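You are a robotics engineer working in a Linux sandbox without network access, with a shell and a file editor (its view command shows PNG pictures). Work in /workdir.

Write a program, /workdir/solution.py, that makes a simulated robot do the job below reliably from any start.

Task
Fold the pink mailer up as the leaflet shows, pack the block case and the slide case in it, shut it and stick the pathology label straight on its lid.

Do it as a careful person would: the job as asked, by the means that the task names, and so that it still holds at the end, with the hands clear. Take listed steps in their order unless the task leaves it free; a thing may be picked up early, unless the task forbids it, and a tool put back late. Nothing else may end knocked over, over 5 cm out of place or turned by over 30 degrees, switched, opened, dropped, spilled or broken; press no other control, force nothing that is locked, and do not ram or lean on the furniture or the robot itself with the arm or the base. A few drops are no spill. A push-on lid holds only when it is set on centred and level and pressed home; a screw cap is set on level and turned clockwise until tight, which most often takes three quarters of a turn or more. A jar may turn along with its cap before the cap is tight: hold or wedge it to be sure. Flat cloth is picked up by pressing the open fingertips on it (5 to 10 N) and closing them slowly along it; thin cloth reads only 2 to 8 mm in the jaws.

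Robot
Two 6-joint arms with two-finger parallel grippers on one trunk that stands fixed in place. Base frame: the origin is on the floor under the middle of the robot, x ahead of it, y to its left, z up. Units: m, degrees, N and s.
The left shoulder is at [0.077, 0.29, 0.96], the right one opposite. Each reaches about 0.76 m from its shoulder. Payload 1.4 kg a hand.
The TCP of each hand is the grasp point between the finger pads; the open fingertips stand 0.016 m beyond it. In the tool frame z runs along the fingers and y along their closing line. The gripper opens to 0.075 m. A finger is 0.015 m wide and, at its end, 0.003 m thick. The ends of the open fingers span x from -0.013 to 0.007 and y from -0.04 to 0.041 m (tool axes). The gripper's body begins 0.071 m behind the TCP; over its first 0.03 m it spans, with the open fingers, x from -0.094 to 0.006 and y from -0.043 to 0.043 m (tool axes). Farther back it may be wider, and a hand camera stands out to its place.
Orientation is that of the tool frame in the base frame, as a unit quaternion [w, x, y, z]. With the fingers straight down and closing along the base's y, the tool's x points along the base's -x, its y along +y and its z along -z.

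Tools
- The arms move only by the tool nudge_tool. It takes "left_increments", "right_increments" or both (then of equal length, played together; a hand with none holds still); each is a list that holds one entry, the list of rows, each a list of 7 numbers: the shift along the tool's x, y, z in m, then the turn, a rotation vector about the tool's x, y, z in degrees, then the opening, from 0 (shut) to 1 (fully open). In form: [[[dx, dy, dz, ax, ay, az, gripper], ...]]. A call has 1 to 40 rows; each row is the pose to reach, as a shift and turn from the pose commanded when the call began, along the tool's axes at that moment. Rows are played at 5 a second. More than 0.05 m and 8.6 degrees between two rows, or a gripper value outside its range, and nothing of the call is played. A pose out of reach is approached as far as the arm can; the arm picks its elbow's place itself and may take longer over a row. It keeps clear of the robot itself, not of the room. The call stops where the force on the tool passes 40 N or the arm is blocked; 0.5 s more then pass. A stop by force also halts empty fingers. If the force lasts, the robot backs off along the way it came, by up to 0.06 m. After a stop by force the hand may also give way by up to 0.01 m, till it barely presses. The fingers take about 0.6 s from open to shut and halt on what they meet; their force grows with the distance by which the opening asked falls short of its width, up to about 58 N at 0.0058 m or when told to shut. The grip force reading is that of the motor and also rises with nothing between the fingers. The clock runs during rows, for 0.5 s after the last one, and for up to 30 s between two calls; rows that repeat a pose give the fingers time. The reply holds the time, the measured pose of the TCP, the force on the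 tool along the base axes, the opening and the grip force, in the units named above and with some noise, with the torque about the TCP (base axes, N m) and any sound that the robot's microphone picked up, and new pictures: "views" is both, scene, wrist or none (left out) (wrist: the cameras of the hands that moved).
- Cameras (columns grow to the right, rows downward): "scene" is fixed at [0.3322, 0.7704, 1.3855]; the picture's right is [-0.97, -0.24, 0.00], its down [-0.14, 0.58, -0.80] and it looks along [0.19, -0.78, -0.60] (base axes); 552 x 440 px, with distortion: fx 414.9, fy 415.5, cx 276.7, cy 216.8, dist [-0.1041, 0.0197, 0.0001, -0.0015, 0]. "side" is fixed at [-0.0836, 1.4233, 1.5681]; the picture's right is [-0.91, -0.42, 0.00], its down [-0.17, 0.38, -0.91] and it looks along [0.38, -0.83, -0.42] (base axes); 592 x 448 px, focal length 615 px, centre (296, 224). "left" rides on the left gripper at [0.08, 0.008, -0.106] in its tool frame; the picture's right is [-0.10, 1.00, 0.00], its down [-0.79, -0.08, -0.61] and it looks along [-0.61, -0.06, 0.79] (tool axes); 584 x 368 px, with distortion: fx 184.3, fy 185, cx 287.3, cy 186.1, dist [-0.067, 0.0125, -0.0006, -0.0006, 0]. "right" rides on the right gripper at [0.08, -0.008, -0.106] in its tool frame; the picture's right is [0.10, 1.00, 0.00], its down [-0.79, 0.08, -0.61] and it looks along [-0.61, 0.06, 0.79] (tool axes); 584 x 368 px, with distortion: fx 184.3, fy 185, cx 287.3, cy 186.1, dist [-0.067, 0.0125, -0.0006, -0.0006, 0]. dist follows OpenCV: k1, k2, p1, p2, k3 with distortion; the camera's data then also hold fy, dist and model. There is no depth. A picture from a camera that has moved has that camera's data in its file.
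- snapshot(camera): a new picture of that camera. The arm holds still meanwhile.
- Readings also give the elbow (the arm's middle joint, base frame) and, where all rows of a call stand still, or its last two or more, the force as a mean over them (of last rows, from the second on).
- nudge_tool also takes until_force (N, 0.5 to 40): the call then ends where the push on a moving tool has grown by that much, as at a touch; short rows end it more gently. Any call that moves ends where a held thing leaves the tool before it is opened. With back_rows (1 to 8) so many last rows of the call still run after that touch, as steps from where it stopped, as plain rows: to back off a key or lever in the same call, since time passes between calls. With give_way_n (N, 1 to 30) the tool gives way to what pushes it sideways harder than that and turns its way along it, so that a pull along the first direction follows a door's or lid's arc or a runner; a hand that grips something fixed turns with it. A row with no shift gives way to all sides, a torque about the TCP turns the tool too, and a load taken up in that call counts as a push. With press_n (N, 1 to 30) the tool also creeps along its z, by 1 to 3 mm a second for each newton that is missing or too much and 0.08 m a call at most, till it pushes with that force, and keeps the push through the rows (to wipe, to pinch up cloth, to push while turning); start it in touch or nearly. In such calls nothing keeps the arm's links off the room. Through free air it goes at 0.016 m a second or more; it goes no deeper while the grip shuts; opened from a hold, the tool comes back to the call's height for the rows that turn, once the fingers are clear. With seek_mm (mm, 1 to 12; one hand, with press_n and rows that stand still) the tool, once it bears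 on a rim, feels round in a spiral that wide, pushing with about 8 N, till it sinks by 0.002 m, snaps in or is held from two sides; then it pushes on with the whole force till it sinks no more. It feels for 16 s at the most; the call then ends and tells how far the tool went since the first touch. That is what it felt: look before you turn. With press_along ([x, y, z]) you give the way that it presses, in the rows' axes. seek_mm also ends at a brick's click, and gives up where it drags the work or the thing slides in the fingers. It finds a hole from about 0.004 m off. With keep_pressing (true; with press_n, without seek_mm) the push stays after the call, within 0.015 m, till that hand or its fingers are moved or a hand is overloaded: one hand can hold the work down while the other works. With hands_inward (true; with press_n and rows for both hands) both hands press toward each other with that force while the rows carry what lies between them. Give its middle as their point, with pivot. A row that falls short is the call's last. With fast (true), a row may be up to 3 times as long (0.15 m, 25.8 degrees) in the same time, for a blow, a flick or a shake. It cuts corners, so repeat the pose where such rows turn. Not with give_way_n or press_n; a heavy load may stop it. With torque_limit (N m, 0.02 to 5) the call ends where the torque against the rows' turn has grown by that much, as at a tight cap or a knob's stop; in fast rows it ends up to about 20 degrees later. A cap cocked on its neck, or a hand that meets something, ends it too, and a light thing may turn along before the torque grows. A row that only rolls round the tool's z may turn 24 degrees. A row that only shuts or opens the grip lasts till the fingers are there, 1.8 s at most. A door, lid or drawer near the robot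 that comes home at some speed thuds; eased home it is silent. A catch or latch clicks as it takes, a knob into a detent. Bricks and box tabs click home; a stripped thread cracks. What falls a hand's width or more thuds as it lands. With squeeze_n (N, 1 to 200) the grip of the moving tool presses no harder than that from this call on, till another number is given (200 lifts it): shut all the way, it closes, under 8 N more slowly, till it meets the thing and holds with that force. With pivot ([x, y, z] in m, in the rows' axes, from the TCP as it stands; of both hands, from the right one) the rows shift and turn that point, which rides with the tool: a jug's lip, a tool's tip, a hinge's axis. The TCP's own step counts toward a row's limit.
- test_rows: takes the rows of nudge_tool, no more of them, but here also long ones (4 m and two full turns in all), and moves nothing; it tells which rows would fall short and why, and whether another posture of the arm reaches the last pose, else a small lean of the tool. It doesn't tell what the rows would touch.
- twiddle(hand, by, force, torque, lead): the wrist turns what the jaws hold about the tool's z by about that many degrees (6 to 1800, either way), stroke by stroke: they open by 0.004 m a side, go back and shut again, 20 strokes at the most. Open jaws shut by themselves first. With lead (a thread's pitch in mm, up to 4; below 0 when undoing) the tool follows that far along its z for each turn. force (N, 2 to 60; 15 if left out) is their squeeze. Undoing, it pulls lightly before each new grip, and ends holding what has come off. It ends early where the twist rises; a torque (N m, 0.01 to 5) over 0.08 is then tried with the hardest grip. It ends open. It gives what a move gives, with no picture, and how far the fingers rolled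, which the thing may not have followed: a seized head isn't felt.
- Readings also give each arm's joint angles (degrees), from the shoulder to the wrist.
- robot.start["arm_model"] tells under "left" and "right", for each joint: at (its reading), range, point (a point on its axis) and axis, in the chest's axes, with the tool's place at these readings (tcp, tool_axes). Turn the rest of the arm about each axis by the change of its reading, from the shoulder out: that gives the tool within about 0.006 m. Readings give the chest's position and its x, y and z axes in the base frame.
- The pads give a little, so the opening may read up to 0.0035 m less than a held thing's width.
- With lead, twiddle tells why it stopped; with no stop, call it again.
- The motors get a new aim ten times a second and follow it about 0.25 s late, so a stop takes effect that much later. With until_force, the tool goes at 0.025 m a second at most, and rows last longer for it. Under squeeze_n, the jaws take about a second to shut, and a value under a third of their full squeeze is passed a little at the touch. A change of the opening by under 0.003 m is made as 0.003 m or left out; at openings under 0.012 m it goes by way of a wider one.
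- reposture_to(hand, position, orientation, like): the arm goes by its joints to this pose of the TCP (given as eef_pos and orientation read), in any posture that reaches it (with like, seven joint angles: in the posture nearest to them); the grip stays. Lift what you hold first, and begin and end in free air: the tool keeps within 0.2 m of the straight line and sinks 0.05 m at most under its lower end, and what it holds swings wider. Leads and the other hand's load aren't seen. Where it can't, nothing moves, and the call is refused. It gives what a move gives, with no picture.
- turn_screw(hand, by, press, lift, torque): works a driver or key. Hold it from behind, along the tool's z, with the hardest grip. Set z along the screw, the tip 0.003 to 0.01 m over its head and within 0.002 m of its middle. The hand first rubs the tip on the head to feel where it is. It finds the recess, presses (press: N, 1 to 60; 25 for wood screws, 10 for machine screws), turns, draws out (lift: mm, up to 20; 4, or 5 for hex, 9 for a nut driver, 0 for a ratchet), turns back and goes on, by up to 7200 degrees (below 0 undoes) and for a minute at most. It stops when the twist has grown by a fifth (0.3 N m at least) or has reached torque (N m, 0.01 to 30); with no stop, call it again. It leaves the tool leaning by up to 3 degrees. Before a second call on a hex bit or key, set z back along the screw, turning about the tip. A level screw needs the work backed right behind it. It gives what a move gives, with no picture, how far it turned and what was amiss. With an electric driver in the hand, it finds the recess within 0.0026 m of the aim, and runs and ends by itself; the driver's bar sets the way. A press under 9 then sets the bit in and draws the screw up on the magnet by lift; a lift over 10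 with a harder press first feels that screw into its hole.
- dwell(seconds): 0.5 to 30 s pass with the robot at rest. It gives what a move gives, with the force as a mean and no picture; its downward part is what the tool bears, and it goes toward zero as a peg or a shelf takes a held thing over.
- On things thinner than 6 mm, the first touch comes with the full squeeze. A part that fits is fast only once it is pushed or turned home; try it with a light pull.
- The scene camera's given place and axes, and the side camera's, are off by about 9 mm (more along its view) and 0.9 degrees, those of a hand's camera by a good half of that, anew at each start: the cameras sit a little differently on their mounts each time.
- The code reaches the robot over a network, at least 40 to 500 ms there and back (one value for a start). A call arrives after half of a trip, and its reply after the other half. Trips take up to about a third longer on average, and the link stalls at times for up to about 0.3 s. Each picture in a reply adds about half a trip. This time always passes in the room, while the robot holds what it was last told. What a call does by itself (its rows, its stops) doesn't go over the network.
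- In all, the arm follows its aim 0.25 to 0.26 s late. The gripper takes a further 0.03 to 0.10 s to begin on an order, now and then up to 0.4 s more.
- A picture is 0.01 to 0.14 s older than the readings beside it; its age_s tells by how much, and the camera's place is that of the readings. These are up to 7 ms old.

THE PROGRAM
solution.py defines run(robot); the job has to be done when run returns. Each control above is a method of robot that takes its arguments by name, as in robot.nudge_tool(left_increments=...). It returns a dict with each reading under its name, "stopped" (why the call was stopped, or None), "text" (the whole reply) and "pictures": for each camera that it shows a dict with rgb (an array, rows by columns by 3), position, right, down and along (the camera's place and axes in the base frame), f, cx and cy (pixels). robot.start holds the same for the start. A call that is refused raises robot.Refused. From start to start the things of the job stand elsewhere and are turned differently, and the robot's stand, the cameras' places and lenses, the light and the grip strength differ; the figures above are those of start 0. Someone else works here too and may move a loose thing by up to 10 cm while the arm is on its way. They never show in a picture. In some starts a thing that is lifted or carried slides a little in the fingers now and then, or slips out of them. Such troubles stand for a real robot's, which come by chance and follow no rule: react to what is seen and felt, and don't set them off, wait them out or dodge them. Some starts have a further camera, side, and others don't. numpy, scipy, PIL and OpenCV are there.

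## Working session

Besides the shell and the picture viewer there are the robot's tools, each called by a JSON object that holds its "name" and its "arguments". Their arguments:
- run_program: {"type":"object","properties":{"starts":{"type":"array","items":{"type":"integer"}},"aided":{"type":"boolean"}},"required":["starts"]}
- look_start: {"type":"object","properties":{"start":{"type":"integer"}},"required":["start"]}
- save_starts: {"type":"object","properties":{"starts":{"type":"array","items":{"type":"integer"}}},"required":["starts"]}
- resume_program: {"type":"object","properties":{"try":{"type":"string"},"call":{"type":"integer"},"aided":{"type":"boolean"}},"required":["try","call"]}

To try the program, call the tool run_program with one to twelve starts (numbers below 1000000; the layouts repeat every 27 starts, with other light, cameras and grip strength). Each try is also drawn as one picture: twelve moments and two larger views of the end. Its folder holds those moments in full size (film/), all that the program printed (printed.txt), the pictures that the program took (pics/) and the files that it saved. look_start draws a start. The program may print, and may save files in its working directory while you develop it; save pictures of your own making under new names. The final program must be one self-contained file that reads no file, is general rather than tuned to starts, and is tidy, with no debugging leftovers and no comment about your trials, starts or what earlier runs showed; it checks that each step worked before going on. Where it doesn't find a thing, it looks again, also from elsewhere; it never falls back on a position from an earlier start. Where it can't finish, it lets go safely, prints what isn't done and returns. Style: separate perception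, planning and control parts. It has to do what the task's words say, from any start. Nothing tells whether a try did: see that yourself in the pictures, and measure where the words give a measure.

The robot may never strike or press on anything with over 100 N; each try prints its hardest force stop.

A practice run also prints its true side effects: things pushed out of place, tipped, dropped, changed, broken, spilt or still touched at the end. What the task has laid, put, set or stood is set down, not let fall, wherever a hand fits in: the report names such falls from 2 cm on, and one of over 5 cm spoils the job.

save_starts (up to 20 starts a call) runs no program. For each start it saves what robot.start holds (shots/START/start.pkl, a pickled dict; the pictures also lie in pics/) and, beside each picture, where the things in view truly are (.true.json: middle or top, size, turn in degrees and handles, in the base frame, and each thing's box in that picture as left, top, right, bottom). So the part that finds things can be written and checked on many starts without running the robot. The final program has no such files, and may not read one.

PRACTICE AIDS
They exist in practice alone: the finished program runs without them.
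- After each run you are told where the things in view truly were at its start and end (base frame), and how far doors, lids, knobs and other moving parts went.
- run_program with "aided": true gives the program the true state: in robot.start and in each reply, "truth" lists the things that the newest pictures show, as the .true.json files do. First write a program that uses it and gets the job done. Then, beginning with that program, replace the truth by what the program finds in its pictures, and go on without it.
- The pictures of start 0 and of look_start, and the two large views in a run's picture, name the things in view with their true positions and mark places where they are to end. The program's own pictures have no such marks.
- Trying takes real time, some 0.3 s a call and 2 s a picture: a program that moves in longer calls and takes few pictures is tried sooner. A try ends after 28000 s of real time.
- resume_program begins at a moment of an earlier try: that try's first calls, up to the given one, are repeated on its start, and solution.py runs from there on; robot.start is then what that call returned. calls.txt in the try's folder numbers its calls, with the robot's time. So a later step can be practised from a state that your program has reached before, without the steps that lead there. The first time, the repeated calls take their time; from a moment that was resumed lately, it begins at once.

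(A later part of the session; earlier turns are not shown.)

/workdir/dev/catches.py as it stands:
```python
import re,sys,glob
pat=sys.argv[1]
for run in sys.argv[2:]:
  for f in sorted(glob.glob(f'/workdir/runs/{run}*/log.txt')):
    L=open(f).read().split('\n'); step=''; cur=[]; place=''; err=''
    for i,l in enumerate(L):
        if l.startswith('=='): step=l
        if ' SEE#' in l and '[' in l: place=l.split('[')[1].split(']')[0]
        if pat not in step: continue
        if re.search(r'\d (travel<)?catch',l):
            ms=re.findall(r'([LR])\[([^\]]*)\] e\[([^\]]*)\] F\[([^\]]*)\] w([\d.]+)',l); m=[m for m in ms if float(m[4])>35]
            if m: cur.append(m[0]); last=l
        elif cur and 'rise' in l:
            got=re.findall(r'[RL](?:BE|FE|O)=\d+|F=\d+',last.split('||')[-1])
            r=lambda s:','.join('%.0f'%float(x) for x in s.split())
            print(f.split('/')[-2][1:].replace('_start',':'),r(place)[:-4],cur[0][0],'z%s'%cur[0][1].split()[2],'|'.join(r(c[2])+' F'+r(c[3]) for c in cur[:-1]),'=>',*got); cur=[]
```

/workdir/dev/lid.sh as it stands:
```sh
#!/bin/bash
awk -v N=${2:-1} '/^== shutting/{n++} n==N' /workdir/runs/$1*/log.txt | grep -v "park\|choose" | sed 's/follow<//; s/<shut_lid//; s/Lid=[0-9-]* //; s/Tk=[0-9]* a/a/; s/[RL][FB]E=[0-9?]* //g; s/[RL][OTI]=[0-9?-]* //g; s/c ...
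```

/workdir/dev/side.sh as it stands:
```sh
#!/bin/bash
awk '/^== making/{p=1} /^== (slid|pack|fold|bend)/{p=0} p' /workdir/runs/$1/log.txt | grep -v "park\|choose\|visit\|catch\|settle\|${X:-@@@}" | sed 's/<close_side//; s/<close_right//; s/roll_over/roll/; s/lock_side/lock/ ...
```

```bash
cd /workdir && for r in runs/080_* runs/077_*; do echo "$(basename $r | cut -c2-3,10-): $(awk '/^==/{f=0} /^== folding the right front ear/{f=1} f&&/choose/{match($0,/\[\([^]]*\]/); printf "%s ",substr($0,RSTART,RLENGTH)} f&&/set_front_ear R/&&!/rise/{sub(/.*set_front_ear R/,""); sub(/ F\[[^]]*\]/,""); sub(/ g[0-9]*/,""); printf "%s; ",$0} f&&/true/{match($0,/M\([^)]*\)/); m=substr($0,RSTART+2,RLENGTH-6); match($0,/RFE=[0-9-]*/); printf "(%s %s) ",m,substr($0,RSTART+4,RLENGTH-4)}' $r/log.txt | sed 's/np.float64//g; s/\.[0-9]*//g' | cut -c1-260)"; done; echo; for k in 'straighten_ear' 'start_tuck' 'hold_wall' 'set_front_ear L' 'raise_back'; do echo "$k: $(grep -h " [a-z<_]*$k" runs/080_*/log.txt runs/077_*/log.txt | grep -v 'choose\|rise\|hold_down' | grep -o ' w[0-3]\.[0-9] ' | sort | uniq -c | tr -s ' \n' ' ')"; done
```

```text
800: [(10, (45))] (421 155 1|-93 -12) [111 -33 44] e[8 1 1] w2; [39 -45 44] e[-10 1 3] w2; (420 155 1|-93 95) 
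801: [(0, (30))] (451 49 1|-94 -13) [111 -39 45] e[7 1 1] w2; [43 -44 46] e[-10 2 3] w2; (450 49 1|-94 95) 
8010: [(0, (30))] (425 42 1|-89 -10) [109 -42 41] e[5 -1 -1] w2; [45 -45 42] e[-8 1 -0] w2; (424 42 1|-90 95) 
8016: [(0, (30))] (431 119 1|-91 -13) [110 -41 44] e[5 -0 0] w1; [42 -45 45] e[-11 0 2] w1; (430 119 1|-91 96) 
8019: [(10, (30))] (424 141 1|-92 -10) [112 -42 44] e[4 -1 2] w2; [42 -47 45] e[-7 -0 4] w2; (423 141 1|-93 95) 
802: [(20, (45))] (404 218 2|-91 -13) [116 -39 39] e[9 -6 -2] w0; [54 -45 37] e[8 1 -2] w0; (404 218 1|-91 91) [(10, (77))] (400 212 1|-85 85) [93 -34 66] e[5 -9 22] w0; [48 -39 62] e[-1 7 21] w0; 
8026: [(0, (30))] (453 75 1|-92 -12) [110 -40 40] e[6 0 -3] w2; [43 -42 41] e[-10 3 -1] w2; (453 75 1|-92 94) 
803: [(10, (30))] (422 179 1|-89 -13) [112 -41 43] e[4 -1 1] w2; [43 -45 44] e[-6 1 3] w2; (421 179 1|-90 94) 
804: [(0, (30))] (404 104 1|-87 -11) [107 -43 42] e[3 -2 -0] w2; [48 -47 42] e[-5 -1 -0] w2; (403 104 1|-88 95) 
805: [(0, (30))] (414 41 1|-92 -9) [108 -44 39] e[4 -3 -3] w2; [47 -47 41] e[-6 -0 -1] w2; (414 40 1|-92 94) 
806: [(0, (30))] (420 44 1|-94 -11) [108 -46 40] e[3 -5 -2] w2; [46 -50 41] e[-8 -3 -1] w2; (419 44 2|-95 95) 
807: [(20, (45))] (436 200 1|-98 -12) [44 -47 39] e[-0 0 -0] w0; (433 203 1|-100 -12) [(20, (45))] (434 198 2|-95 -12) [111 -28 48] e[5 4 6] w2; (432 196 1|-93 94) 
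7713: [(0, (30))] (429 52 1|-94 -11) [110 -42 43] e[5 -1 0] w2 || RFE=30; [42 -45 46] e[-12 0 3] w2 || RFE=162; (428 52 1|-95 96) 
7714: [(0, (30))] (419 65 1|-90 -12) [44 -46 44] e[-9 -0 1] w2 || F=84 RFE=162; (417 65 1|-91 96) 
7715: [(0, (30))] (432 78 1|-89 -11) [110 -45 44] e[6 -4 1] w2 || RFE=30; [43 -48 46] e[-10 -2 3] w1 || RFE=162; (431 78 1|-90 96) 
7716: [(0, (30))] (433 123 1|-90 -12) [109 -41 44] e[5 -0 0] w2 || M(433 123|-91 t0) RFE=29; [43 -45 46] e[-10 0 3] w1 || F=83 RFE=162; (433 123 1|-91 87) 
7718: [(10, (30))] (430 154 1|-92 -13) [112 -41 42] e[4 -0 0] w2 || F=81 RFE=30; [38 -47 43] e[-11 -0 2] w2 || RFE=162; (429 154 1|-94 96) 
7719: [(10, (30))] (425 140 1|-93 -10) [113 -42 42] e[5 -1 0] w1 || F=82 RFE=30; [43 -46 43] e[-6 0 2] w1 || RFE=161; (424 139 1|-92 95) 
7721: [(0, (30))] (413 71 1|-87 -10) [106 -44 41] e[1 -2 -2] w2 || RFE=29; [51 -46 42] e[-2 -0 -0] w2 || RFE=159; (413 70 1|-86 93) 
7722: [(0, (30))] (406 95 1|-88 -11) [105 -44 41] e[1 -3 -2] w2 || RFE=31; [49 -47 43] e[-5 -0 0] w2 || RFE=160; (405 95 1|-89 94) 
7724: [(0, (30))] (408 107 1|-86 -10) [110 -43 41] e[6 -2 -2] w2 || RFE=30; [44 -46 43] e[-10 -0 0] w2 || RFE=162; (407 107 1|-87 95) 
7726: [(0, (30))] (451 70 1|-95 -11) [109 -40 43] e[5 0 -0] w2 || F=83 RFE=28; [43 -43 43] e[-10 3 0] w2 || RFE=160; (451 70 1|-95 95) 
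773: [(10, (30))] (420 179 1|-89 -11) [112 -42 43] e[4 -1 1] w2 || F=81 RFE=30; [44 -47 45] e[-6 -0 3] w2 || RFE=162; (419 179 1|-90 95) 
779: [(10, (30))] (448 112 1|-92 -13) [111 -40 42] e[3 1 0] w2 || F=81 RFE=30; (446 106 1|-89 94) 

straighten_ear:  3 w1.9 12 w2.0 18 w2.1 13 w2.2 2 w2.3 
start_tuck:  8 w2.0 13 w2.1 12 w2.2 3 w2.3 2 w2.4 6 w2.5 8 w2.6 3 w2.7 2 w3.0 
hold_wall:  2 w2.2 1 w2.3 9 w2.4 17 w2.5 20 w2.6 9 w2.7 
set_front_ear L:  5 w0.0 1 w1.9 3 w2.0 4 w2.1 10 w2.2 11 w2.3 8 w2.4 1 w2.6 4 w2.7 5 w2.8 2 w2.9 2 w3.0 
raise_back:  6 w0.0 20 w1.9 42 w2.0 38 w2.1 7 w2.2 1 w2.3 1 w2.7 
```

```bash
cd /workdir && sed -n 112,140p src/e_plan.py; grep -n "def track_mailer" -B32 -A42 src/d_see.py | cut -d- -f2- | grep -v '^$'; awk '/^== sliding the box/{n++} n==1' runs/080_start6/log.txt | sed 's/[RL][FB]E=[0-9?]* //g; s/[RL][OTI]=[0-9?-]* //g; s/  */ /g' | cut -c1-130 | head -24; awk '/^== shutting/{f=1} f' runs/080_start6/log.txt | grep -A22 "rise" | sed 's/[RL][FB]E=[0-9?]* //g; s/[RL][OTI]=[0-9?-]* //g; s/  */ /g' | cut -c1-150 | head -16; grep '>>' runs/080_start6/log.txt | tail -6 | cut -c1-170
```

```text
    wished = BOX_PLACE if mailer.angles['left outer'] > 80 else BLANK_PLACE
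    places = np.array(list(product(wished[0] + np.arange(0, 160, 5), wished[1] + np.arange(0, 240, 5), [SQUARE])))
    lack = np.maximum(8 - working_room(table, mailer, places), 0)
    return places[np.argmin(np.linalg.norm(places[:, :2] - wished, axis=1) + 20 * lack)]


def next_stop(table, mailer, target):
    """The first stop on a way that slides and turns the blank to a target, clear of other things."""
    start, points, balance = place_of(mailer), footprint(mailer), np.array([[0, 45.0]])
    clear = min(12, table.clearance(placed(points, start)).min())
    inside = min(60, table.inside(placed(balance, start)).min())
    short = wrap(target[2] - start[2])
    ways = [np.array([start, (*target[:2], start[2] + short)])]
    for swing, x, y, shares in product((short, short - np.copysign(360, short)), range(340, 560, 20), range(-20, 360, 20),
                                       ((0, 1), (0.5, 0.5))):
        ways.append(np.array([start, *((x, y, start[2] + share * swing) for share in shares), (*target[:2], start[2] + swing)]))

    def lengths(way):
        return np.linalg.norm(np.diff(way, axis=0) * (1, 1, 2.5), axis=1)

    def cost(way):
        places = np.vstack([np.linspace(a, b, int(length / 20) + 2) for a, b, length in zip(way, way[1:], lengths(way))])
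        lack = max(clear - table.clearance(placed(points, places)).min(), inside - table.inside(placed(balance, places)).min(), 0)
        return lengths(way).sum() + 50 * (lengths(way) > 12).sum() + 60 * lack

    way = min(ways, key=cost)
    return next((stop for stop, length in zip(way[1:], lengths(way)) if length > 12), way[-1])


def find_mailer(pictures, mailer, reach, swing):
    """Search roughly for the mailer, within a distance and a turn of where it was."""
    points = np.vstack([apply(frame, np.pad(sheet.spots, ((0, 0), (0, 1))))
                        for frame, sheet, _ in mailer_faces(Mailer(pose(), mailer.angles))])
    points = points[np.linspace(0, len(points) - 1, 400).astype(int)]
    images = [(2 * cv2.GaussianBlur(pink(picture.soft), (0, 0), 1.5) - 1) * (1 - picture.blocked) for picture in pictures]
    place = mailer.place
    for step, turn_step in ((reach / 14, swing / 15 + 2), (reach / 60, swing / 60 + 0.5)):
        shifts = np.arange(-reach, reach + step / 2, step)
        places = np.float32(place[:3, 3] + list(product(shifts, shifts, [0])))
        yaws = yaw_of(place) + np.arange(-swing, swing + turn_step / 2, turn_step)
        scores = np.array([sum(picture.sample(image, picture.camera.project(
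            np.float32(picture.eye()), places[:, None] + np.float32(points @ turn(Z, yaw).T))).sum(1)
            for picture, image in zip(pictures, images)) for yaw in yaws])
        row, column = np.unravel_index(scores.argmax(), scores.shape)
        place, reach, swing = pose(turn(Z, yaws[row]), places[column]), 2 * step, turn_step
    return Mailer(place, mailer.angles)
def fit_mailer(pictures, mailer, spreads, radii, skip=(), slack=0.0):
    """Fit the mailer's place, and the creases for which a spread is given."""
    def changed(values):
        angles = {name: mailer.angles[name] + value for name, value in zip(spreads, values[4:])}
        return Mailer(moved(mailer.place, values * (np.arange(len(values)) != 2)), {**mailer.angles, **angles})
    result = fit(pictures, lambda values: mailer_faces(changed(values), skip),
                 [15, 15, 1, 5, *spreads.values()], pink, radii, slack)
    return changed(result.values), result
350:def track_mailer(pictures, mailer, unsure):
    """The mailer as the pictures show it, or None. The unsure creases may be folded anyhow."""
    def score(guess):
        return (sum(picture.agreement(mailer_faces(guess), pink) for picture in pictures)
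                - sum(abs(guess.angles[name] - mailer.angles[name]) for name in unsure) / 20)
    loose = set(unsure)
    for name in CREASES:
        if PANELS[name].parent in loose:
            loose.add(name)
    locked = {f'{side} {part}' for side in SIDES if mailer.angles[f'{side} inner'] > 80
              for part in ('outer', 'top', 'inner', 'front ear', 'back ear')} - loose
    spreads = {name: 6 if name in loose else 3 if abs(angle) > 8 else 1 for name, angle in mailer.angles.items() if name not in locked}
    for searched in (False, True):
        seen = find_mailer(pictures, mailer, 130, 45) if searched else mailer
        seen, _ = fit_mailer(pictures, seen, {}, (14, 10, 7, 5, 3, 2), loose)
        for name in unsure:
            guesses = (seen.folded({name: angle}) for angle in np.arange(-68, 132, 4.0))
            seen = max((guess for guess in guesses if guess.angles[name] > -14 or guess.may_bend_back(name)), key=score)
        seen = max(seen, seen.folded(dict.fromkeys(unsure, 90)), key=score) if len(unsure) > 1 else seen
        seen, result = fit_mailer(pictures, seen, spreads, (5, 4, 3, 2, 2))
        if result.support > 0.45:
            return seen
        for picture in pictures:
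            picture.jitter = np.zeros(6)
    return None
def fit_thing(pictures, name, place, tilt=0.1):
    """A case's or the label's pose near a rough one, and how well the pictures bear it out."""
    def changed(values):
        return moved(place, values) @ from_twist(np.r_[0, 0, 0, values[4:], 0])
    def colour(rgb):
        return np.maximum(COLOURS[name](rgb), white(rgb))
    result = fit(pictures, lambda values: thing_faces(name, changed(values)), (12, 12, 3, 8, tilt, tilt), colour, (9, 7, 5, 3, 2, 2))
    for picture in pictures:
        picture.jitter = np.zeros(6)
    return Sighting(changed(result.values), result.support)
def patches(mask):
== sliding the box into place | call 445 770s
 choose 14 fit_beside<hold_wall<shift_box 3 [None] [152. 131. 20. 390. 66. 14. 22. 304. 290.]
 446 travel<approach L[-41 -52 86] e[-2.2 -1.5 -1.6] F[-1 -3 0] w25.8
 SEE#46 0.06 1s NONE
 448 hold_wall<shift_box L[-40 -52 47] e[-1.4 -1.5 -0.9] F[-0 1 1] w25.8
 449 hold_wall<shift_box L[-42 -52 44] e[-3.4 -1.9 -3.5] F[-1 -1 15] w2.7 g54
 450 shift_box L[-36 -58 47] e[-38.0 5.6 -0.4] F[-16 2 9] w3.0 g54
 451 let_go<shift_box L[-40 -46 92] e[-2.0 4.2 -0.6] F[1 -0 -1] w25.8
 452 travel<visit L[-80 -112 117] e[-0.2 0.1 1.2] F[-1 2 0] w25.8
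 SEE#47 0.11 1s NONE
 454 travel<visit L[-66 -35 172] e[-2.9 -1.4 -2.5] F[0 -0 1] w25.8
 SEE#48 0.16 1s NONE
 456 travel<visit L[-80 -62 157] e[-0.4 0.3 2.1] F[-0 2 1] w25.8
 SEE#49 0.07 1s NONE
 FAILURE the mailer is not to be seen look<shift_box
 458 let_go<withdraw R[39 -38 84] e[0.4 2.7 -1.9] F[-0 2 0] w19.4
 459 travel<park L[-320 -102 175] e[-0.4 -0.4 0.1] F[1 -2 -1] w25.8
 460 travel<park R[359 -102 174] e[-1.3 -0.0 -0.4] F[-1 0 1] w19.4
 461 travel<park L[-319 -102 176] e[0.8 -0.3 1.0] F[-0 1 0] w25.8
 462 travel<visit L[-83 -114 115] e[-2.7 -1.5 -0.1] F[2 0 0] w25.8
 SEE#50 0.57 0s [420.3 53.1 -91.5] moved[-33.1 10.3 0.0]-1.5 F=96 B=88 Tk=49 RW=97 LW=39
 true M(423 41 1|-93 t0) F=90 B=90? Tk=47 RW=97? LW=38 | err [-11.9 -3.3 -0.6]1.5 F=6
== folding the left wing | call 464 811s
 choose 4 fit_beside<hold_wall<push_over 144 [] [174. 118. 20. 50. 66. 4. 8. 223. 256.]
 565 rise<shut_lid L[3 -35 139] e[0.6 6.1 5.8] F[0 -1 -1] w69.2 || a92 t88 front[-67 -16] rear[-53 -77]
 566 travel<visit L[-79 -127 149] e[-1.3 0.7 3.0] F[1 1 0] w69.2
 SEE#61 0.59 2s [429.2 64.9 -89.1] moved[-2.8 -6.9 0.0]1.8 F=91 B=89 Lid=94 Tk=80 RW=98 LW=93
 true M(430 52 1|-91 t0) F=89 B=91? Lid=92 Tk=88 RW=97? LW=95 | err [-12.9 -1.0 -0.6]1.9 !! Tk=-8 LI=-4
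== peeling the label off | call 568 952s
 569 travel<hover R[339 181 126] e[3.0 -1.5 -1.9] F[0 -2 1] w30.4
 THING#62 label 0.79 [683.6 -279.1 824.6]-90.8 err[-19.2 5.6 1.6]2.2
 571 take_label R[347 218 83] e[-0.2 0.8 1.9] F[1 -2 1] w30.4
 572 take_label R[347 219 84] e[-0.3 -0.1 -1.7] F[0 -1 -2] w30.4
 574 take_label R[346 172 166] e[0.7 2.5 0.6] F[1 2 -1] w0.4 g50
 HELD#63 label 0.14 [-6.9 21.0 1.8]1.1
== laying the label on the lid | call 575 970s
 >> 576 right hand out of reach, approached as far as the arm can: row 11 (row 11: the arm would meet the other arm; short by 0.018 m and 1.0 degrees)
 FAILURE a move was cut short: out of reach give_up<play<send
 577 travel<park L[-278 -116 173] e[-0.9 0.0 -1.6] F[0 -1 -1] w69.2
 578 travel<park R[403 -126 176] e[0.3 1.1 1.8] F[1 1 0] w0.0 g49
   >> 630 right hand out of reach, approached as far as the arm can: row 1 (row 1: the arm would meet the other arm; short by 0.012 m and 0.0 degrees)
   >> 631 right hand out of reach, approached as far as the arm can: row 1 (row 1: the arm would meet the other arm; short by 0.012 m and 0.0 degrees)
   >> 632 right hand out of reach, approached as far as the arm can: row 1 (row 1: the arm would meet the other arm; short by 0.014 m and 1.0 degrees)
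   >> 644 right hand out of reach, approached as far as the arm can: row 4 (row 4: the arm would meet the other arm; short by 0.004 m and 0.0 degrees)
   >> 645 right hand out of reach, approached as far as the arm can: row 1 (row 1: the arm would meet the other arm; short by 0.01 m and 0.0 degrees)
   >> 646 right hand out of reach, approached as far as the arm can: row 1 (row 1: the arm would meet the other arm; short by 0.016 m and 0.0 degrees)
```

```bash
cd /workdir && cl() { sed 's/[RL][FB]E=[0-9?]* //g; s/[RL][OTI]=[0-9?-]* //g; s/ F\[[^]]*\]//; s/ g[0-9]*//; s/<push_over//; s/  */ /g' | cut -c1-125; }; for s in 6 10 5 4 26; do echo "--- $s"; awk '/^==/{f=0} /^== folding the left wing/{n++; f=1} f&&n==1' runs/080_start$s/log.txt | grep -A14 "travel<push_over" | grep -v visit | cl; done; dev/lid.sh 080_start10 | tail -22 | cl
```

```text
--- 6
 430 travel L[-128 69 109] e[-4.0 -0.5 -1.3] w0.0 || M(427 40|-96 t0) LW=12
 432 bend L[-120 45 107] e[-2.6 -2.3 -0.4] w0.0 || LW=37
 434 bend L[-83 10 100] e[12.0 -13.6 -4.9] w0.0 || 
 436 bend L[-59 21 110] e[11.9 -3.0 4.7] w0.0 || 
 438 bend L[-39 35 116] e[5.4 5.4 11.0] w0.0 || 
 440 bend L[-38 52 118] e[-0.2 9.0 12.9] w0.0 || 
 443 push_over<set_wing L[-109 6 127] e[-0.6 1.7 4.3] w0.0 || 
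 SEE#45 0.59 1s [423.0 55.7 -93.9] moved[-4.1 2.1 0.0]-2.1 F=91 B=90 Tk=48 RW=98 LW=38
 true M(427 40 2|-96 t0) F=90 B=90 Tk=47? RW=97 LW=38? | err [-15.2 -5.6 -0.6]2.1 LI=-4
--- 10
 484 travel L[-127 68 108] e[-3.3 -1.0 -1.7] w0.0 || M(435 42|-87 t0) LW=12
 486 bend L[-118 44 106] e[-1.5 -3.4 -1.2] w0.0 || LW=38
 488 bend L[-85 14 104] e[8.7 -9.7 -1.1] w0.0 || LW=82
 490 bend L[-67 20 104] e[5.0 -4.4 -1.0] w0.0 || LW=106
 492 bend L[-51 29 107] e[2.7 -0.4 2.3] w0.0 || LW=129
 494 bend L[-40 41 111] e[-0.4 3.7 6.5] w0.0 || LW=151
 496 bend L[-38 49 113] e[-0.9 5.3 7.9] w0.0 || LW=162
 499 push_over<set_wing L[-108 6 128] e[0.8 1.6 5.1] w0.0 || LW=95
 SEE#51 0.66 1s [436.9 42.5 -86.7] moved[-3.1 6.0 0.0]-1.0 F=90 B=89 Tk=47 RW=97 LW=96
 true M(435 42 2|-87 t0) F=89 B=89 Tk=47? RW=96 LW=95? | err [-0.4 1.9 -1.7]0.3 LI=-3
--- 5
 414 travel L[-129 67 110] e[-5.0 0.5 -0.3] w0.0 || LW=11
 416 bend L[-122 46 108] e[-5.6 0.3 1.6] w0.0 || LW=35
 418 bend L[-83 10 101] e[12.6 -13.7 -3.5] w0.0 || LW=40
 420 bend L[-60 21 110] e[11.2 -2.0 5.1] w0.0 || Lid=-1
 422 bend L[-38 34 116] e[6.5 6.0 11.1] w0.0 || 
 424 bend L[-35 51 119] e[2.1 9.2 15.0] w0.0 || 
 427 push_over<set_wing L[-110 5 127] e[-1.0 1.7 5.3] w0.0 || 
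 SEE#45 0.61 1s [428.1 39.5 -90.7] moved[-4.5 3.0 0.0]-1.6 F=91 B=90 Tk=50 RW=90 LW=40
 true M(424 41 2|-90 t0) F=90 B=90 Tk=48? RW=91 LW=40? | err [1.5 4.1 -1.9]-0.7 RI=-4
--- 4
 494 travel L[-128 68 109] e[-4.5 0.1 -1.4] w0.0 || LW=10
 496 bend L[-122 46 107] e[-5.1 -0.7 -0.0] w0.0 || LW=32
 498 bend L[-84 8 96] e[11.5 -15.4 -8.5] w0.0 || LW=37
 500 bend L[-60 19 110] e[11.4 -4.2 4.7] w0.0 || Lid=-1
 502 bend L[-39 33 117] e[7.3 4.9 12.0] w0.0 || 
 504 bend L[-35 51 119] e[2.7 9.1 14.5] w0.0 || 
 507 push_over<set_wing L[-109 5 128] e[-0.6 1.7 5.2] w0.0 || 
 SEE#55 0.63 1s [410.1 23.8 -88.6] moved[-1.9 2.7 0.0]-0.6 F=91 B=89 Tk=48 RW=99 LW=36
 true M(400 24 2|-88 t0) F=90 B=90 Tk=49? RW=99 LW=37? | err [0.6 10.0 -3.8]-0.6 RT=3
--- 26
 611 travel L[-128 70 112] e[-4.8 1.6 -0.5] w0.0 || LW=9
 613 bend L[-122 49 112] e[-6.2 1.4 0.8] w0.0 || LW=30
 615 bend L[-83 11 100] e[13.0 -14.4 -8.7] w0.0 || LW=53
 617 bend L[-60 20 112] e[12.0 -4.4 3.4] w0.0 || LW=39
 619 bend L[-40 31 119] e[6.1 3.0 11.4] w0.0 || 
 621 bend L[-39 49 121] e[0.0 6.9 12.8] w0.0 || 
 624 push_over<set_wing L[-111 2 118] e[-1.4 -1.1 -1.9] w0.0 || 
 SEE#57 0.64 1s [438.3 29.8 -89.6] moved[-3.1 -0.2 0.0]-1.3 F=93 B=90 Tk=49 RW=92 LW=39
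 true M(438 22 2|-91 t0) F=90 B=90 Tk=48? RW=93 LW=39? | err [-7.8 0.1 -3.1]1.4 !! F=3 RT=-7
 true M(433 43 1|-85 t0) F=90? B=89 Tk=47 RW=96 LW=95 | err [5.6 -1.8 -1.7]-0.2 LI=-3
 520 tuck_in L[1 59 200] e[-1.3 -0.9 -0.8] w66.5 || a0 t48 front[40 -3] rear[31 -38]
 522 tuck_in L[1 45 195] e[-1.9 -1.3 -1.8] w66.5 || B=90 a5 t49 front[40 -2] rear[22 -37]
 524 tuck_in L[1 32 185] e[-1.7 -1.0 -4.2] w66.5 || a9 t57 front[39 -1] rear[11 -33]
 526 tuck_in L[1 24 174] e[-1.5 0.9 -4.7] w66.5 || a11 t69 front[39 1] rear[0 -27]
 528 tuck_in L[1 23 167] e[-1.5 0.3 -2.7] w66.5 || a12 t78 front[39 2] rear[-7 -25]
 530 tuck_in L[1 22 161] e[-1.6 2.2 2.0] w60.0 || a10 t87 front[39 2] rear[-10 -18]
 531 travel<visit R[72 -106 208] e[-0.4 -4.4 3.2] w20.5
 SEE#55 0.59 1s [432.3 40.9 -85.7] moved[1.5 -0.8 0.0]0.6 F=91 B=89 Tk=89 RW=98 LW=93
 true M(433 43 1|-85 t0) F=90 B=91 Tk=88 RW=96 LW=95 | err [2.0 -0.9 -1.7]-0.7 LI=-3
 534 tuck_in L[-1 20 151] e[-2.3 2.5 1.2] w49.5 || a10 t103 front[39 3] rear[-19 -10]
 536 tuck_in L[-3 22 135] e[-4.4 0.6 -6.9] w49.5 || a6 t120 front[53 4] rear[-35 -3]
 538 tuck_in L[-1 19 131] e[-2.3 1.3 -10.0] w41.0 || a11 t126 front[48 2] rear[-37 -0]
 540 tuck_in L[-0 17 131] e[-1.7 6.1 -4.8] w41.0 || a12 t126 front[48 2] rear[-37 -0]
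 541 travel<visit R[71 -114 192] e[-0.1 -4.6 -2.7] w20.5
 SEE#56 0.57 1s [430.9 39.9 -84.9] moved[1.0 -1.4 0.0]0.8 F=92 B=89 Tk=68 RW=99 LW=94
 true M(433 43 1|-85 t0) F=90 B=91 Tk=126 RW=96 LW=95 | err [2.9 -2.3 -1.7]0.1 !! Tk=-58 RW=3 LI=-3
 FAILURE the tuck flap has slipped from the finger tuck_in
 543 let_go<withdraw L[-21 16 174] e[3.8 2.3 1.2] w40.8
 547 travel<visit L[-92 -95 211] e[-2.5 -0.9 3.5] w40.8
 SEE#57 0.69 3s [419.9 45.4 -82.2] moved[-6.4 -10.5 0.0]2.7 F=91 B=90 Tk=73 RW=97 LW=94
 true M(422 49 1|-82 t0) F=90 B=91? Tk=74 RW=96 LW=95 | err [3.3 -2.6 -1.7]-0.2 LI=-3
```

```bash
cd /workdir && cl() { sed 's/[RL][FB]E=[0-9?]* //g; s/[RL][OTI]=[0-9?-]* //g; s/ g[0-9]*//; s/<push_over//; s/  */ /g' | cut -c1-135; }; dev/lid.sh 080_start10 2 | head -30 | cl; grep -h -B1 -A4 "set_front_ear L.*w0.0" runs/080_*/log.txt runs/077_*/log.txt | grep -v "hold_down\|visit" | cl | head -14; grep -l "[^<]set_front_ear L.*w0.0" runs/080_*/log.txt runs/077_*/log.txt
```

```text
== shutting the lid | call 549 943s
 554 travel<approach R[-4 44 206] e[-1.8 -0.6 2.6] F[1 -1 0] w66.0 || M(422 49|-82 t0) a2 t74 front[41 -25] rear[35 -32]
 SEE#58 0.61 0s [422.9 49.0 -82.2] moved[-3.2 3.4 0.0]-0.0 F=90 B=90 Tk=73 RW=96 LW=96
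 true M(422 49 1|-82 t0) F=90? B=91 Tk=74 RW=96 LW=95 | err [0.1 0.9 -1.7]-0.2 LI=-3
 558 tuck_in R[-2 35 179] e[-0.2 -2.6 -2.6] F[-1 3 2] w66.0 || a2 t78 front[45 -1] rear[8 -21]
 560 tuck_in R[-1 28 173] e[0.3 0.8 -2.5] F[-2 3 2] w66.0 || a5 t83 front[46 -0] rear[1 -19]
 562 tuck_in R[0 18 164] e[2.1 0.5 -7.1] F[-1 3 2] w66.0 || a7 t89 front[51 0] rear[-7 -12]
 564 tuck_in R[2 13 156] e[3.7 1.5 -11.1] F[-1 3 -0] w66.0 || a3 t74 front[58 27] rear[-14 -1]
 566 tuck_in R[2 14 155] e[3.3 2.5 -9.4] F[-2 2 0] w66.0 || a2 t74 front[58 30] rear[-15 -1]
 568 tuck_in R[-1 17 150] e[0.6 7.1 -4.2] F[-1 3 0] w60.0 || a2 t74 front[51 34] rear[-20 0]
 569 travel<visit L[-97 -92 206] e[-2.7 -1.8 2.9] F[0 0 2] w40.8
 SEE#59 0.64 1s [420.9 46.0 -82.5] moved[-0.4 -2.5 0.0]-0.3 F=89 B=91 Tk=80 RW=98 LW=94
 true M(421 49 1|-82 t0) F=90 B=91 Tk=74 RW=96 LW=95 | err [3.0 -0.5 -1.7]-0.5 Tk=7
 572 tuck_in R[-1 26 147] e[0.2 15.2 2.6] F[2 2 7] w55.5 || M(416 48|-82 t1) a-2 t82 front[50 34] rear[-21 1]
 574 tuck_in R[0 29 146] e[1.9 14.0 9.3] F[1 -2 6] w55.5 || a-2 t82 front[48 35] rear[-22 -2]
 576 tuck_in R[-2 18 146] e[-0.3 6.8 9.2] F[-1 3 11] w55.5 || a1 t79 front[53 37] rear[-23 5]
 578 tuck_in R[-2 15 145] e[-0.2 9.0 13.9] F[-1 3 12] w55.5 || a2 t78 front[54 38] rear[-23 6]
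 579 travel<visit L[-94 -97 197] e[-0.2 -0.4 4.7] F[2 1 0] w40.8
 SEE#60 0.63 1s [416.4 46.3 -82.1] moved[-1.0 -4.5 0.0]0.4 F=89 B=92 Tk=79 RW=98 LW=94
 true M(415 48 1|-82 t0) F=90 B=90 Tk=78 RW=96 LW=95 | err [1.8 1.1 -1.7]-0.1 RW=3
 FAILURE the tuck flap has slipped from the finger tuck_in
 581 let_go<withdraw R[34 9 153] e[2.5 -1.7 -9.9] F[0 -1 -2] w55.5
 585 travel<visit L[-96 -83 214] e[-1.9 -1.5 4.8] F[0 0 1] w40.8
 SEE#61 0.00 5s NONE
 588 travel<visit L[-130 -54 191] e[-0.6 -3.2 -5.5] F[0 -2 -0] w40.8
 SEE#62 0.00 6s NONE
 591 travel<visit L[-50 -101 223] e[0.1 -1.0 3.4] F[1 1 -1] w40.8
 SEE#63 0.00 5s NONE
 594 travel<visit R[133 -130 165] e[69.6 -25.6 -44.5] F[9 0 6] w57.8
 SEE#64 0.09 5s NONE
 234 travel<set_front_ear L[-29 24 1] e[-4.4 -0.0 -2.4] F[-1 0 18] w0.0 R[106 -34 44] e[-0.2 -1.0 2.2] F[3 -2 -0] w0.0 g45
 235 set_front_ear R[44 -47 39] e[-0.8 0.4 -0.6] F[3 -0 1] w0.0
 237 rise<set_front_ear R[80 -22 74] e[1.3 -0.1 -5.3] F[0 -1 -0] w22.1
 SEE#27 0.79 1s [417.1 218.5 -97.4] moved[-0.7 -4.6 0.0]-2.6 F=76 RFE=-18 LBE=98
--
 254 travel<set_front_ear R[111 -28 48] e[5.3 4.7 6.1] F[5 -2 1] w2.1
 255 set_front_ear L[-27 22 1] e[-1.8 -2.5 -1.8] F[-0 0 18] w0.0 R[38 -43 45] e[-7.1 3.7 5.8] F[0 -1 1] w2.1 g59
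 257 rise<set_front_ear R[80 -18 72] e[1.6 4.3 -6.8] F[1 -0 -1] w21.8
 SEE#31 0.85 1s [416.4 210.9 -90.4] moved[3.0 0.9 0.0]1.9 F=75 LBE=99
 true M(432 196 1|-93 t0) F=78 | err [-14.1 -16.4 0.0]2.6 F=-3
--
 187 travel<set_front_ear L[-50 19 2] e[-0.1 -5.5 -1.2] F[-2 -3 19] w0.0 R[108 -45 41] e[4.2 -4.5 -1.6] F[3 -2 0] w2.1 g55 || RFE=30
 189 set_front_ear R[44 -46 44] e[-9.6 -0.6 1.2] F[-5 1 -0] w2.1 || F=84 RFE=162
 192 rise<set_front_ear R[77 -24 77] e[-1.6 3.3 -1.4] F[0 -0 0] w22.1 || RFE=96
runs/080_start7/log.txt
runs/077_start9/log.txt
```

```bash
cd /workdir && cl() { sed 's/[RL][FB]E=[0-9?]* //g; s/<push_over//; s/<close_side//; s/  */ /g' | cut -c1-135; }; grep -B7 -A3 "force on the tool" runs/080_start0/log.txt | cl | head -14; echo; awk '/^== making the left/{f=1} /^== sliding the box/{f=0} f' runs/080_start26/log.txt | cl | sed -n '17,44p'; for r in runs/080_* runs/077_*; do echo "$(basename $r | cut -c2-3,10-) $(awk '/^== shutting/{n++} n==1' $r/log.txt | grep 'follow<tuck_in' | tail -1 | grep -o 'e\[[^]]*\]') $(awk '/^== shutting/{n++} n==1' $r/log.txt | grep ' shut_lid [LR]' | tail -1 | grep -o 'e\[[^]]*\]')"; done | grep e | tr '\n' ';'
```

```text
 369 roll_over L[-80 -3 29] e[-1.1 -1.5 6.8] F[3 -4 9] w9.9 g8 || LT=79 LI=101
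 >> 370 heard: click
 >> 370 stopped in row 1 (left hand): the held thing left the tool; the commanded pose is now the measured one
 372 lock_side L[-80 -7 19] e[-0.3 -4.4 -4.7] F[0 -0 1] w16.4 || LI=98
 375 lock_side L[-78 -12 16] e[0.3 -5.6 -3.9] F[-0 -2 23] w8.6 g58 || LT=82
 376 let_go<close_left L[-81 -40 91] e[-1.7 5.4 2.0] F[-0 2 1] w23.7
 >> 377 stops so far: 1, the hardest at 40 N
 >> 377 stopped in row 4 (right hand): the force on the tool passed its limit at 40 N (the readings are from after the stop); the comma
 FAILURE a move was cut short: stopped in row 4 (right hand): the force on the tool passed its limit at 40 N (the readings are from aft
 >> 378 stops so far: 1, the hardest at 40 N
 378 let_go<withdraw R[88 -28 41] e[-0.7 -0.9 -4.5] F[-1 2 0] w23.9
 >> 379 stops so far: 1, the hardest at 40 N

 357 travel<roll_over L[-213 1 27] e[-3.4 -1.1 1.9] F[-1 2 0] w9.9 || LO=10 LT=15 LI=1
 359 roll_over L[-80 -6 95] e[3.2 -4.8 -3.8] F[-2 0 2] w61.6 || LO=90 LT=34 LI=11
 361 roll_over L[-66 -7 51] e[-4.1 -5.9 -6.2] F[-1 -1 1] w53.6 || LT=98
 363 roll_over L[-71 -4 32] e[-5.7 -2.9 -1.7] F[1 1 3] w30.8 || LI=52
 365 roll_over L[-80 -3 29] e[-1.8 -1.4 6.5] F[2 -5 11] w9.2 g30 || LT=80 LI=100
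 >> 366 stopped in row 1 (left hand): the held thing left the tool; the commanded pose is now the measured one
 368 lock_side L[-82 -2 23] e[-1.5 1.1 -0.5] F[1 0 2] w15.6 || 
 371 lock_side L[-81 -5 16] e[-0.7 -3.6 -5.3] F[1 -10 30] w9.0 g27 || 
 373 lock_side L[-81 -5 15] e[-0.7 -4.6 -1.3] F[-0 -14 32] w9.0 g27 || LT=84 LI=96
 375 lock_side L[-79 -4 22] e[1.0 -1.7 -2.0] F[0 2 -1] w15.9 || 
 378 lock_side L[-80 -4 20] e[0.4 -2.4 -1.5] F[-0 -5 10] w9.4 g8 || 
 380 lock_side L[-80 -3 16] e[0.4 -2.3 -0.6] F[-0 -5 10] w9.4 g7 || 
 382 lock_side L[-80 -1 11] e[0.6 -2.0 -0.6] F[-0 -5 10] w9.4 g6 || 
 384 lock_side L[-79 0 5] e[0.8 -1.8 -0.5] F[-0 -4 10] w9.4 g7 || 
 386 lock_side L[-80 -1 23] e[0.7 1.2 -0.9] F[1 2 -2] w16.3 || 
 389 lock_side L[-81 -5 16] e[-0.6 -3.5 -5.3] F[1 -8 27] w9.2 g21 R[85 -5 20] e[-0.7 0.7 3.4] F[-1 -2 18] w8.5 g51 || LT=88 LI=92
 391 lock_side L[-81 -5 13] e[-0.6 -4.3 -3.5] F[-2 -10 30] w9.4 g23 || LT=94 LI=86
 393 lock_side L[-81 -3 8] e[-0.6 -4.2 -3.8] F[0 -9 27] w9.4 g23 R[85 -5 16] e[-0.7 0.2 -0.5] F[-2 -3 18] w9.0 g51 || RT=94 RI=87
 395 lock_side L[-80 -3 22] e[0.5 -0.4 -1.8] F[1 2 -1] w16.1 || 
 398 lock_side L[-81 -7 14] e[-0.9 -5.5 -7.2] F[1 -11 29] w9.0 g24 || F=89
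 400 lock_side L[-81 -7 13] e[-0.8 -6.6 -3.7] F[-0 -11 31] w9.2 g25 || 
 402 lock_side L[-78 -8 17] e[3.2 -0.5 4.1] F[-2 -5 24] w8.5 g51 || 
 403 let_go L[-79 -25 52] e[1.3 2.8 -0.1] F[1 3 -1] w75.0
 404 travel<visit L[-164 -112 157] e[-1.8 0.5 2.6] F[-0 1 1] w75.0
 SEE#38 0.73 1s [446.4 67.2 -91.2] moved[0.2 -0.3 0.0]-0.7 F=96 B=88 RO=90 RT=86 RI=94 LO=90 LT=71 LI=117
 true M(445 59 1|-92 t0) F=89 B=89 RO=90 RT=94 RI=86 LO=90? LT=92? LI=87 | err [-8.3 1.1 -3.1]0.8 !! RT=-8 F=6 LI=30 RI=8
 choose 20 press_side<close_left 3 ['.'] [156. 164. 20. 24. 127. 31. 49. 199. 188. 248. 282.]
 406 travel<press_side L[-82 -10 63] e[-1.8 -4.7 -3.4] F[-1 -1 20] w0.0 g32
800 e[-11.8 11.0 -2.8] e[-9.4 -3.1 -7.9];8010 e[-1.7 6.1 -4.8] ;8016 e[-6.3 14.7 4.6] e[-9.0 -9.2 -7.6];8019 e[-4.2 23.2 13.2] e[1.8 25.7 12.7];8026 e[-7.8 22.6 10.3] e[0.3 25.7 12.2];803 e[-6.1 27.1 15.3] e[0.1 34.4 15.5];804 e[-12.3 10.1 -1.9] e[-10.7 -3.7 -8.1];805 e[-9.9 10.5 -0.5] e[-13.2 -9.3 -9.4];806 e[-9.7 10.4 -1.6] e[-10.5 -6.2 -9.7];7713 e[-9.7 10.0 -0.9] e[-8.4 -7.2 -7.7];7714 e[-12.1 11.8 -3.1] e[-11.8 -4.9 -9.8];7715 e[-11.6 10.8 -1.4] e[-9.4 -6.8 -9.9];7718 e[-14.1 9.9 -4.2] e[-10.6 -6.5 -9.0];7719 e[2.1 8.5 -2.5] ;7721 e[-13.2 11.4 -2.5] e[-11.7 -2.3 -7.3];7722 e[-9.8 11.2 0.3] e[-10.2 -7.8 -7.8];7724 e[-12.0 9.5 -2.1] e[-11.6 -4.2 -8.0];779 e[-14.0 13.2 -5.1] e[-9.2 -8.2 -9.8];
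```

```bash
cd /workdir && cat dev/feas.py | head -50; for s in 10 16 1; do python3 dev/catches.py "bending the right back ear" 080_start$s | cut -c1-230 | head -4; done
```

```text
# feasible places per step:  feas.py [step name part ...]
exec(open('/workdir/dev/lib.py').read())
from multiprocessing import Pool
class NA(Arm):
    def __init__(s,h): s.hand=h; s.offsets=np.zeros(6); s.gap=s.width=0.; s.grip=15; s.felt=NO_FORCE; s.joints=solve(h,PARK[h]); s.restart(PARK[h]); s.adrift=False
class NAS(Arms):
    def __init__(s): dict.__init__(s,{h:NA(h) for h in HANDS}); s.clicks=0; s.worst=99
    def play(s,rows,o):
        for h in rows[0]:
            a=s[h]; a.command=rows[-1][h][0]; a.joints=solve(h,a.goal); a.width=max(a.gap,2)
            s.worst=min(s.worst,3*min(joint_room(h,r[h][0]) for r in rows)+ 3)
        s.clicks+=1; return len(rows),False
    def wait(s,t): pass
class NJ(Job):
    def __init__(s,place,angles):
        s.arms=NAS(); s.planner=Planner(s.arms); s.mailer=Mailer(place).folded(angles); s.things={}; s.done=set(); s.least=99; s.eyes=s
        ch=s.planner.choose
        def choose(o,t,*a,**k):
            best=ch(o,t,*a,**k); s.least=min(s.least,min(t(*best))); return best
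        s.planner.choose=choose
    def take(s,*h): return []
    def look(s,h,e=()): s.mailer=s.mailer.folded(dict(e))
    def glance(s,*a,**k): return True
    def check_hold(s,*a): pass
    def check_packed(s,*a): pass
    def spot(s,name,hand='right'): return s.things[name]
    def find_label(s,h,p,t): return p
track_mailer=lambda p,m,u:m
fit_thing=lambda p,n,pl,*a:Sighting(pl,1)
A={}; STEPS=[]
def add(name,f,**after):
    STEPS.append((name,f,dict(A))); A.update({k.replace('_',' '):v for k,v in after.items()})
exec(open('/workdir/dev/feas_steps.py').read())
XS=[int(x) for x in os.environ.get('XS','350 375 400 425 450').split()]; YS=[int(x) for x in os.environ.get('YS','-20 20 60 100 140 175').split()]; YAW=float(os.environ.get('YAW',-90))
def one(a):
    i,x,y=a; name,f,ang=STEPS[i]; j=NJ(flat_pose(x,y,YAW,TABLE),ang)
    j.things={'block case':flat_pose(520,-230,-90,748),'slide case':flat_pose(450,-230,-90,748),'label':flat_pose(620,-230,-90,823)}
    try: f(j); return '%3.0f'%min(j.least,j.arms.worst)
    except Failure as e:
        import traceback; 
        if os.environ.get('WHY'): print(name,x,y,e,[t.name for t in traceback.extract_tb(e.__traceback__)][2:])
        return '  '+('r' if 'reach' in str(e) else 'w' if 'way' in str(e) else 's' if 'seen' in str(e) else '-')
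if __name__=='__main__':
    print(' '*14,' | '.join('x%d'%x+' '*(4*len(YS)-5) for x in XS),' y',YS)
    with Pool(2) as p:
        for i,(name,_,_) in enumerate(STEPS):
            if sys.argv[1:] and not any(w in name for w in sys.argv[1:]): continue
            r=p.map(one,[(i,x,y) for x in XS for y in YS],1)
            print('%-14s'%name,' | '.join(' '.join(r[k:k+len(YS)]) for k in range(0,len(r),len(YS))),flush=True)
80:10 431,40 R z6 3,-3,2 F1,-3,5|-36,-13,4 F1,-0,1|-35,-13,3 F2,-1,5 =>
80:10 430,43 R z8 5,-5,-0 F0,-2,6|-4,-7,1 F8,-3,5 =>
80:10 432,42 R z8 4,-5,-0 F1,-3,5|-5,-8,1 F7,-1,6 =>
80:16 419,116 R z5 4,-2,-3 F-0,1,4|-5,-4,2 F5,1,5|-4,-4,1 F7,-2,7 =>
80:16 419,117 R z6 5,-4,-2 F1,-3,4|-3,-4,1 F5,1,4|-3,-4,0 F6,-0,7 =>
80:16 419,118 R z5 3,-1,-2 F1,-1,4|-5,-4,2 F6,1,5|-4,-3,1 F8,-3,6 =>
80:1 448,37 R z4 -2,-0,0 F1,1,7|-10,-4,2 F4,3,6 =>
80:1 450,42 R z8 2,-1,1 F0,1,6|-4,-4,1 F7,-2,2 => RBE=13
80:10 431,40 R z6 3,-3,2 F1,-3,5|-36,-13,4 F1,-0,1|-35,-13,3 F2,-1,5 =>
80:10 430,43 R z8 5,-5,-0 F0,-2,6|-4,-7,1 F8,-3,5 =>
```

```bash
cd /workdir && cl() { sed 's/<start_ear//; s/ g[0-9]*//; s/  */ /g' | cut -c1-110; }; for s in 10 16; do awk '/^==/{f=0} /^== bending the right back ear/{f=1} f' runs/080_start$s/log.txt | grep "catch\|true" | sed 's/.*true.*RBE=\([0-9]*\).*/ => \1/; s/.*true.*/ ./' | cl; done | grep -v '^ \.$' | head -60; awk '/^== making the left/{f=1} /^== sliding the box/{f=0} f' runs/080_start26/log.txt | grep "click\|true\|choose" | sed 's/[RL][FB]E=[0-9?]* //g' | cut -c1-120; grep -c click runs/080_start26/log.txt; grep -n click runs/080_start26/log.txt
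```

```text
 234 travel<catch R[117 73 6] e[3.4 -2.9 1.7] F[1 -3 5] w42.5 || M(432 44|-86 t0) RFE=95
 236 catch R[72 63 10] e[-35.5 -12.7 4.1] F[1 -0 1] w42.5 || 
 238 catch R[72 63 9] e[-35.4 -12.6 2.7] F[2 -1 5] w42.5 || 
 240 catch R[72 65 15] e[-35.8 -10.9 3.8] F[-0 0 -2] w42.5 || 
 242 follow<catch R[71 65 18] e[-35.3 -11.0 0.8] F[-1 1 -1] w42.5 || 
 244 follow<catch R[71 64 21] e[-33.6 -12.0 -2.7] F[-0 1 -1] w42.5 || 
 246 follow<catch R[66 64 35] e[-31.9 -12.4 -1.8] F[2 -4 -0] w42.5 || 
 248 follow<catch R[62 64 39] e[-25.5 -12.1 -7.7] F[1 -3 -1] w42.5 || 
 => 3
 254 travel<catch R[120 74 8] e[5.2 -5.0 -0.2] F[0 -2 6] w42.5 || 
 256 catch R[105 72 9] e[-3.8 -7.0 0.6] F[8 -3 5] w42.8 || 
 258 catch R[105 73 11] e[-3.5 -6.0 -2.2] F[5 1 -1] w43.0 || 
 260 follow<catch R[105 73 11] e[-2.6 -6.1 -8.5] F[6 1 -1] w43.0 || 
 262 follow<catch R[105 73 17] e[-1.3 -6.6 -9.3] F[6 -0 -1] w43.0 || RBE=7
 264 follow<catch R[71 60 34] e[-28.6 -19.1 -5.2] F[-1 -0 -1] w42.5 || RBE=1
 266 follow<catch R[63 62 45] e[-25.7 -17.1 -3.7] F[0 -1 -0] w42.5 || 
 272 travel<catch R[119 74 8] e[4.3 -5.4 -0.1] F[1 -3 5] w42.5 || 
 274 catch R[104 71 9] e[-4.8 -7.7 0.8] F[7 -1 6] w42.8 || 
 276 catch R[104 73 11] e[-4.7 -6.6 -2.2] F[5 0 -1] w43.0 || 
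 278 follow<catch R[104 72 12] e[-3.9 -6.7 -8.5] F[6 1 -1] w43.0 || 
 280 follow<catch R[104 72 19] e[-2.4 -7.0 -7.3] F[5 -0 -0] w43.0 || RBE=11
 282 follow<catch R[100 72 30] e[0.9 -7.1 -8.6] F[6 1 0] w43.0 || RBE=27
 284 follow<catch R[89 72 46] e[0.2 -7.0 -2.8] F[4 -0 2] w42.8 || RBE=54
 => 25
 246 travel<catch R[118 74 5] e[3.5 -2.3 -2.7] F[-0 1 4] w41.8 || RFE=96
 248 catch R[104 72 7] e[-4.9 -4.3 1.5] F[5 1 5] w42.4 || 
 250 catch R[105 72 7] e[-4.3 -4.2 1.0] F[7 -2 7] w42.4 || 
 252 catch R[105 74 11] e[-4.1 -2.2 0.1] F[5 -0 -1] w42.4 || 
 254 follow<catch R[104 73 11] e[-3.6 -2.5 -6.1] F[5 3 -1] w42.4 || 
 256 follow<catch R[105 74 14] e[-1.4 -2.1 -9.7] F[5 0 -2] w42.4 || RBE=4
 258 follow<catch R[66 63 42] e[-33.3 -12.8 5.6] F[1 -3 0] w42.1 || RBE=0
 260 follow<catch R[66 63 42] e[-23.1 -12.8 -3.8] F[1 -2 0] w42.1 || 
 270 travel<catch R[120 73 6] e[4.7 -3.5 -2.5] F[1 -3 4] w41.8 || 
 272 catch R[106 72 7] e[-3.1 -4.2 1.3] F[5 1 4] w42.4 || 
 274 catch R[106 71 6] e[-3.1 -4.5 0.5] F[6 -0 7] w42.1 || 
 276 catch R[107 74 11] e[-2.1 -2.0 -0.4] F[6 1 -1] w42.4 || 
 278 follow<catch R[106 74 11] e[-1.4 -2.3 -6.7] F[5 2 -2] w42.4 || 
 280 follow<catch R[106 74 17] e[0.4 -1.3 -7.6] F[6 2 -1] w42.4 || RBE=7
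 282 follow<catch R[91 70 34] e[-8.3 -5.6 -3.0] F[3 -2 -0] w42.1 || RBE=4
 284 follow<catch R[65 66 47] e[-24.0 -9.5 0.2] F[2 -3 1] w42.1 || 
 => 4
 290 travel<catch R[118 75 5] e[3.3 -1.2 -2.5] F[1 -1 4] w41.8 || 
 292 catch R[104 72 7] e[-4.9 -4.1 1.7] F[6 1 5] w42.4 || 
 294 catch R[105 73 7] e[-4.0 -3.0 1.1] F[8 -3 6] w42.4 || 
 296 catch R[105 74 11] e[-4.1 -1.5 -0.2] F[5 1 -1] w42.4 || 
 298 follow<catch R[104 75 16] e[-3.3 -1.4 -1.0] F[5 2 -1] w42.4 || RBE=12
 300 follow<catch R[103 74 18] e[-2.4 -1.8 -5.4] F[4 3 -1] w42.4 || 
 302 follow<catch R[79 71 39] e[-19.7 -5.1 2.5] F[4 -3 1] w42.1 || RBE=67
 304 follow<catch R[77 67 36] e[-11.9 -9.4 -10.8] F[2 -2 -0] w42.1 || RBE=72
 => 36
   choose 20 start_side<close_side<close_left 1 [] [ 89. 197.  20.  50. 177.  40.  62. 292. 290. 290. 281.]
   true M(446 59 1|-92 t0) F=88 B=88 RO=90 RT=86 RI=94 LO=18? LT=14? | err [-8.5 0.4 -3.1]1.5  F=7 LI=4
   choose 12 roll_over<close_side<close_left 1 [30] [170. 113.  20.  25.  70.  12.  25. 215. 205. 232. 265.]
   true M(445 59 1|-92 t0) F=89 B=89 RO=90 RT=94 RI=86 LO=90? LT=92? LI=87 | err [-8.3 1.1 -3.1]0.8 !! RT=-8 F=6 LI=30 R
   choose 20 press_side<close_side<close_left 3 ['.'] [156. 164.  20.  24. 127.  31.  49. 199. 188. 248. 282.]
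   true M(445 59 1|-92 t0) F=89 B=89 RO=90 RT=94 RI=86 LO=90? LT=92? LI=87 | err [-9.3 1.4 -3.1]1.2 !! RT=-8 F=6 LI=29 R
   choose 11 roll_over<close_side<close_left 1 [30] [172. 111.  20.  19.  74.  11.  27. 209. 200. 231. 264.]
   true M(445 59 1|-92 t0) F=89 B=90 RO=90 RT=94 RI=86 LO=90? LT=90? LI=89 | err [-8.7 1.3 -3.1]1.0 !! RT=-8 F=6 LI=27 R
   choose 20 press_side<close_side<close_left 3 ['.'] [157. 164.  20.  24. 127.  30.  49. 200. 189. 248. 282.]
   true M(445 59 1|-92 t0) F=89 B=90 RO=90 RT=94 RI=86 LO=90? LT=90? LI=89 | err [-9.1 1.9 -3.1]1.2 !! RT=-8 F=6 LI=27 R
   choose 10 roll_over<close_side<close_left 1 [30] [170. 114.  20.  26.  70.  10.  25. 215. 206. 231. 264.]
   true M(443 54 1|-92 t0) F=89 B=90 RO=90 RT=93 RI=86 LO=90? LT=92 LI=87? | err [-6.8 -1.2 -3.1]2.2 !! LT=-3 RI=7 RT=-7
1
285:   >> 327 heard: click
```

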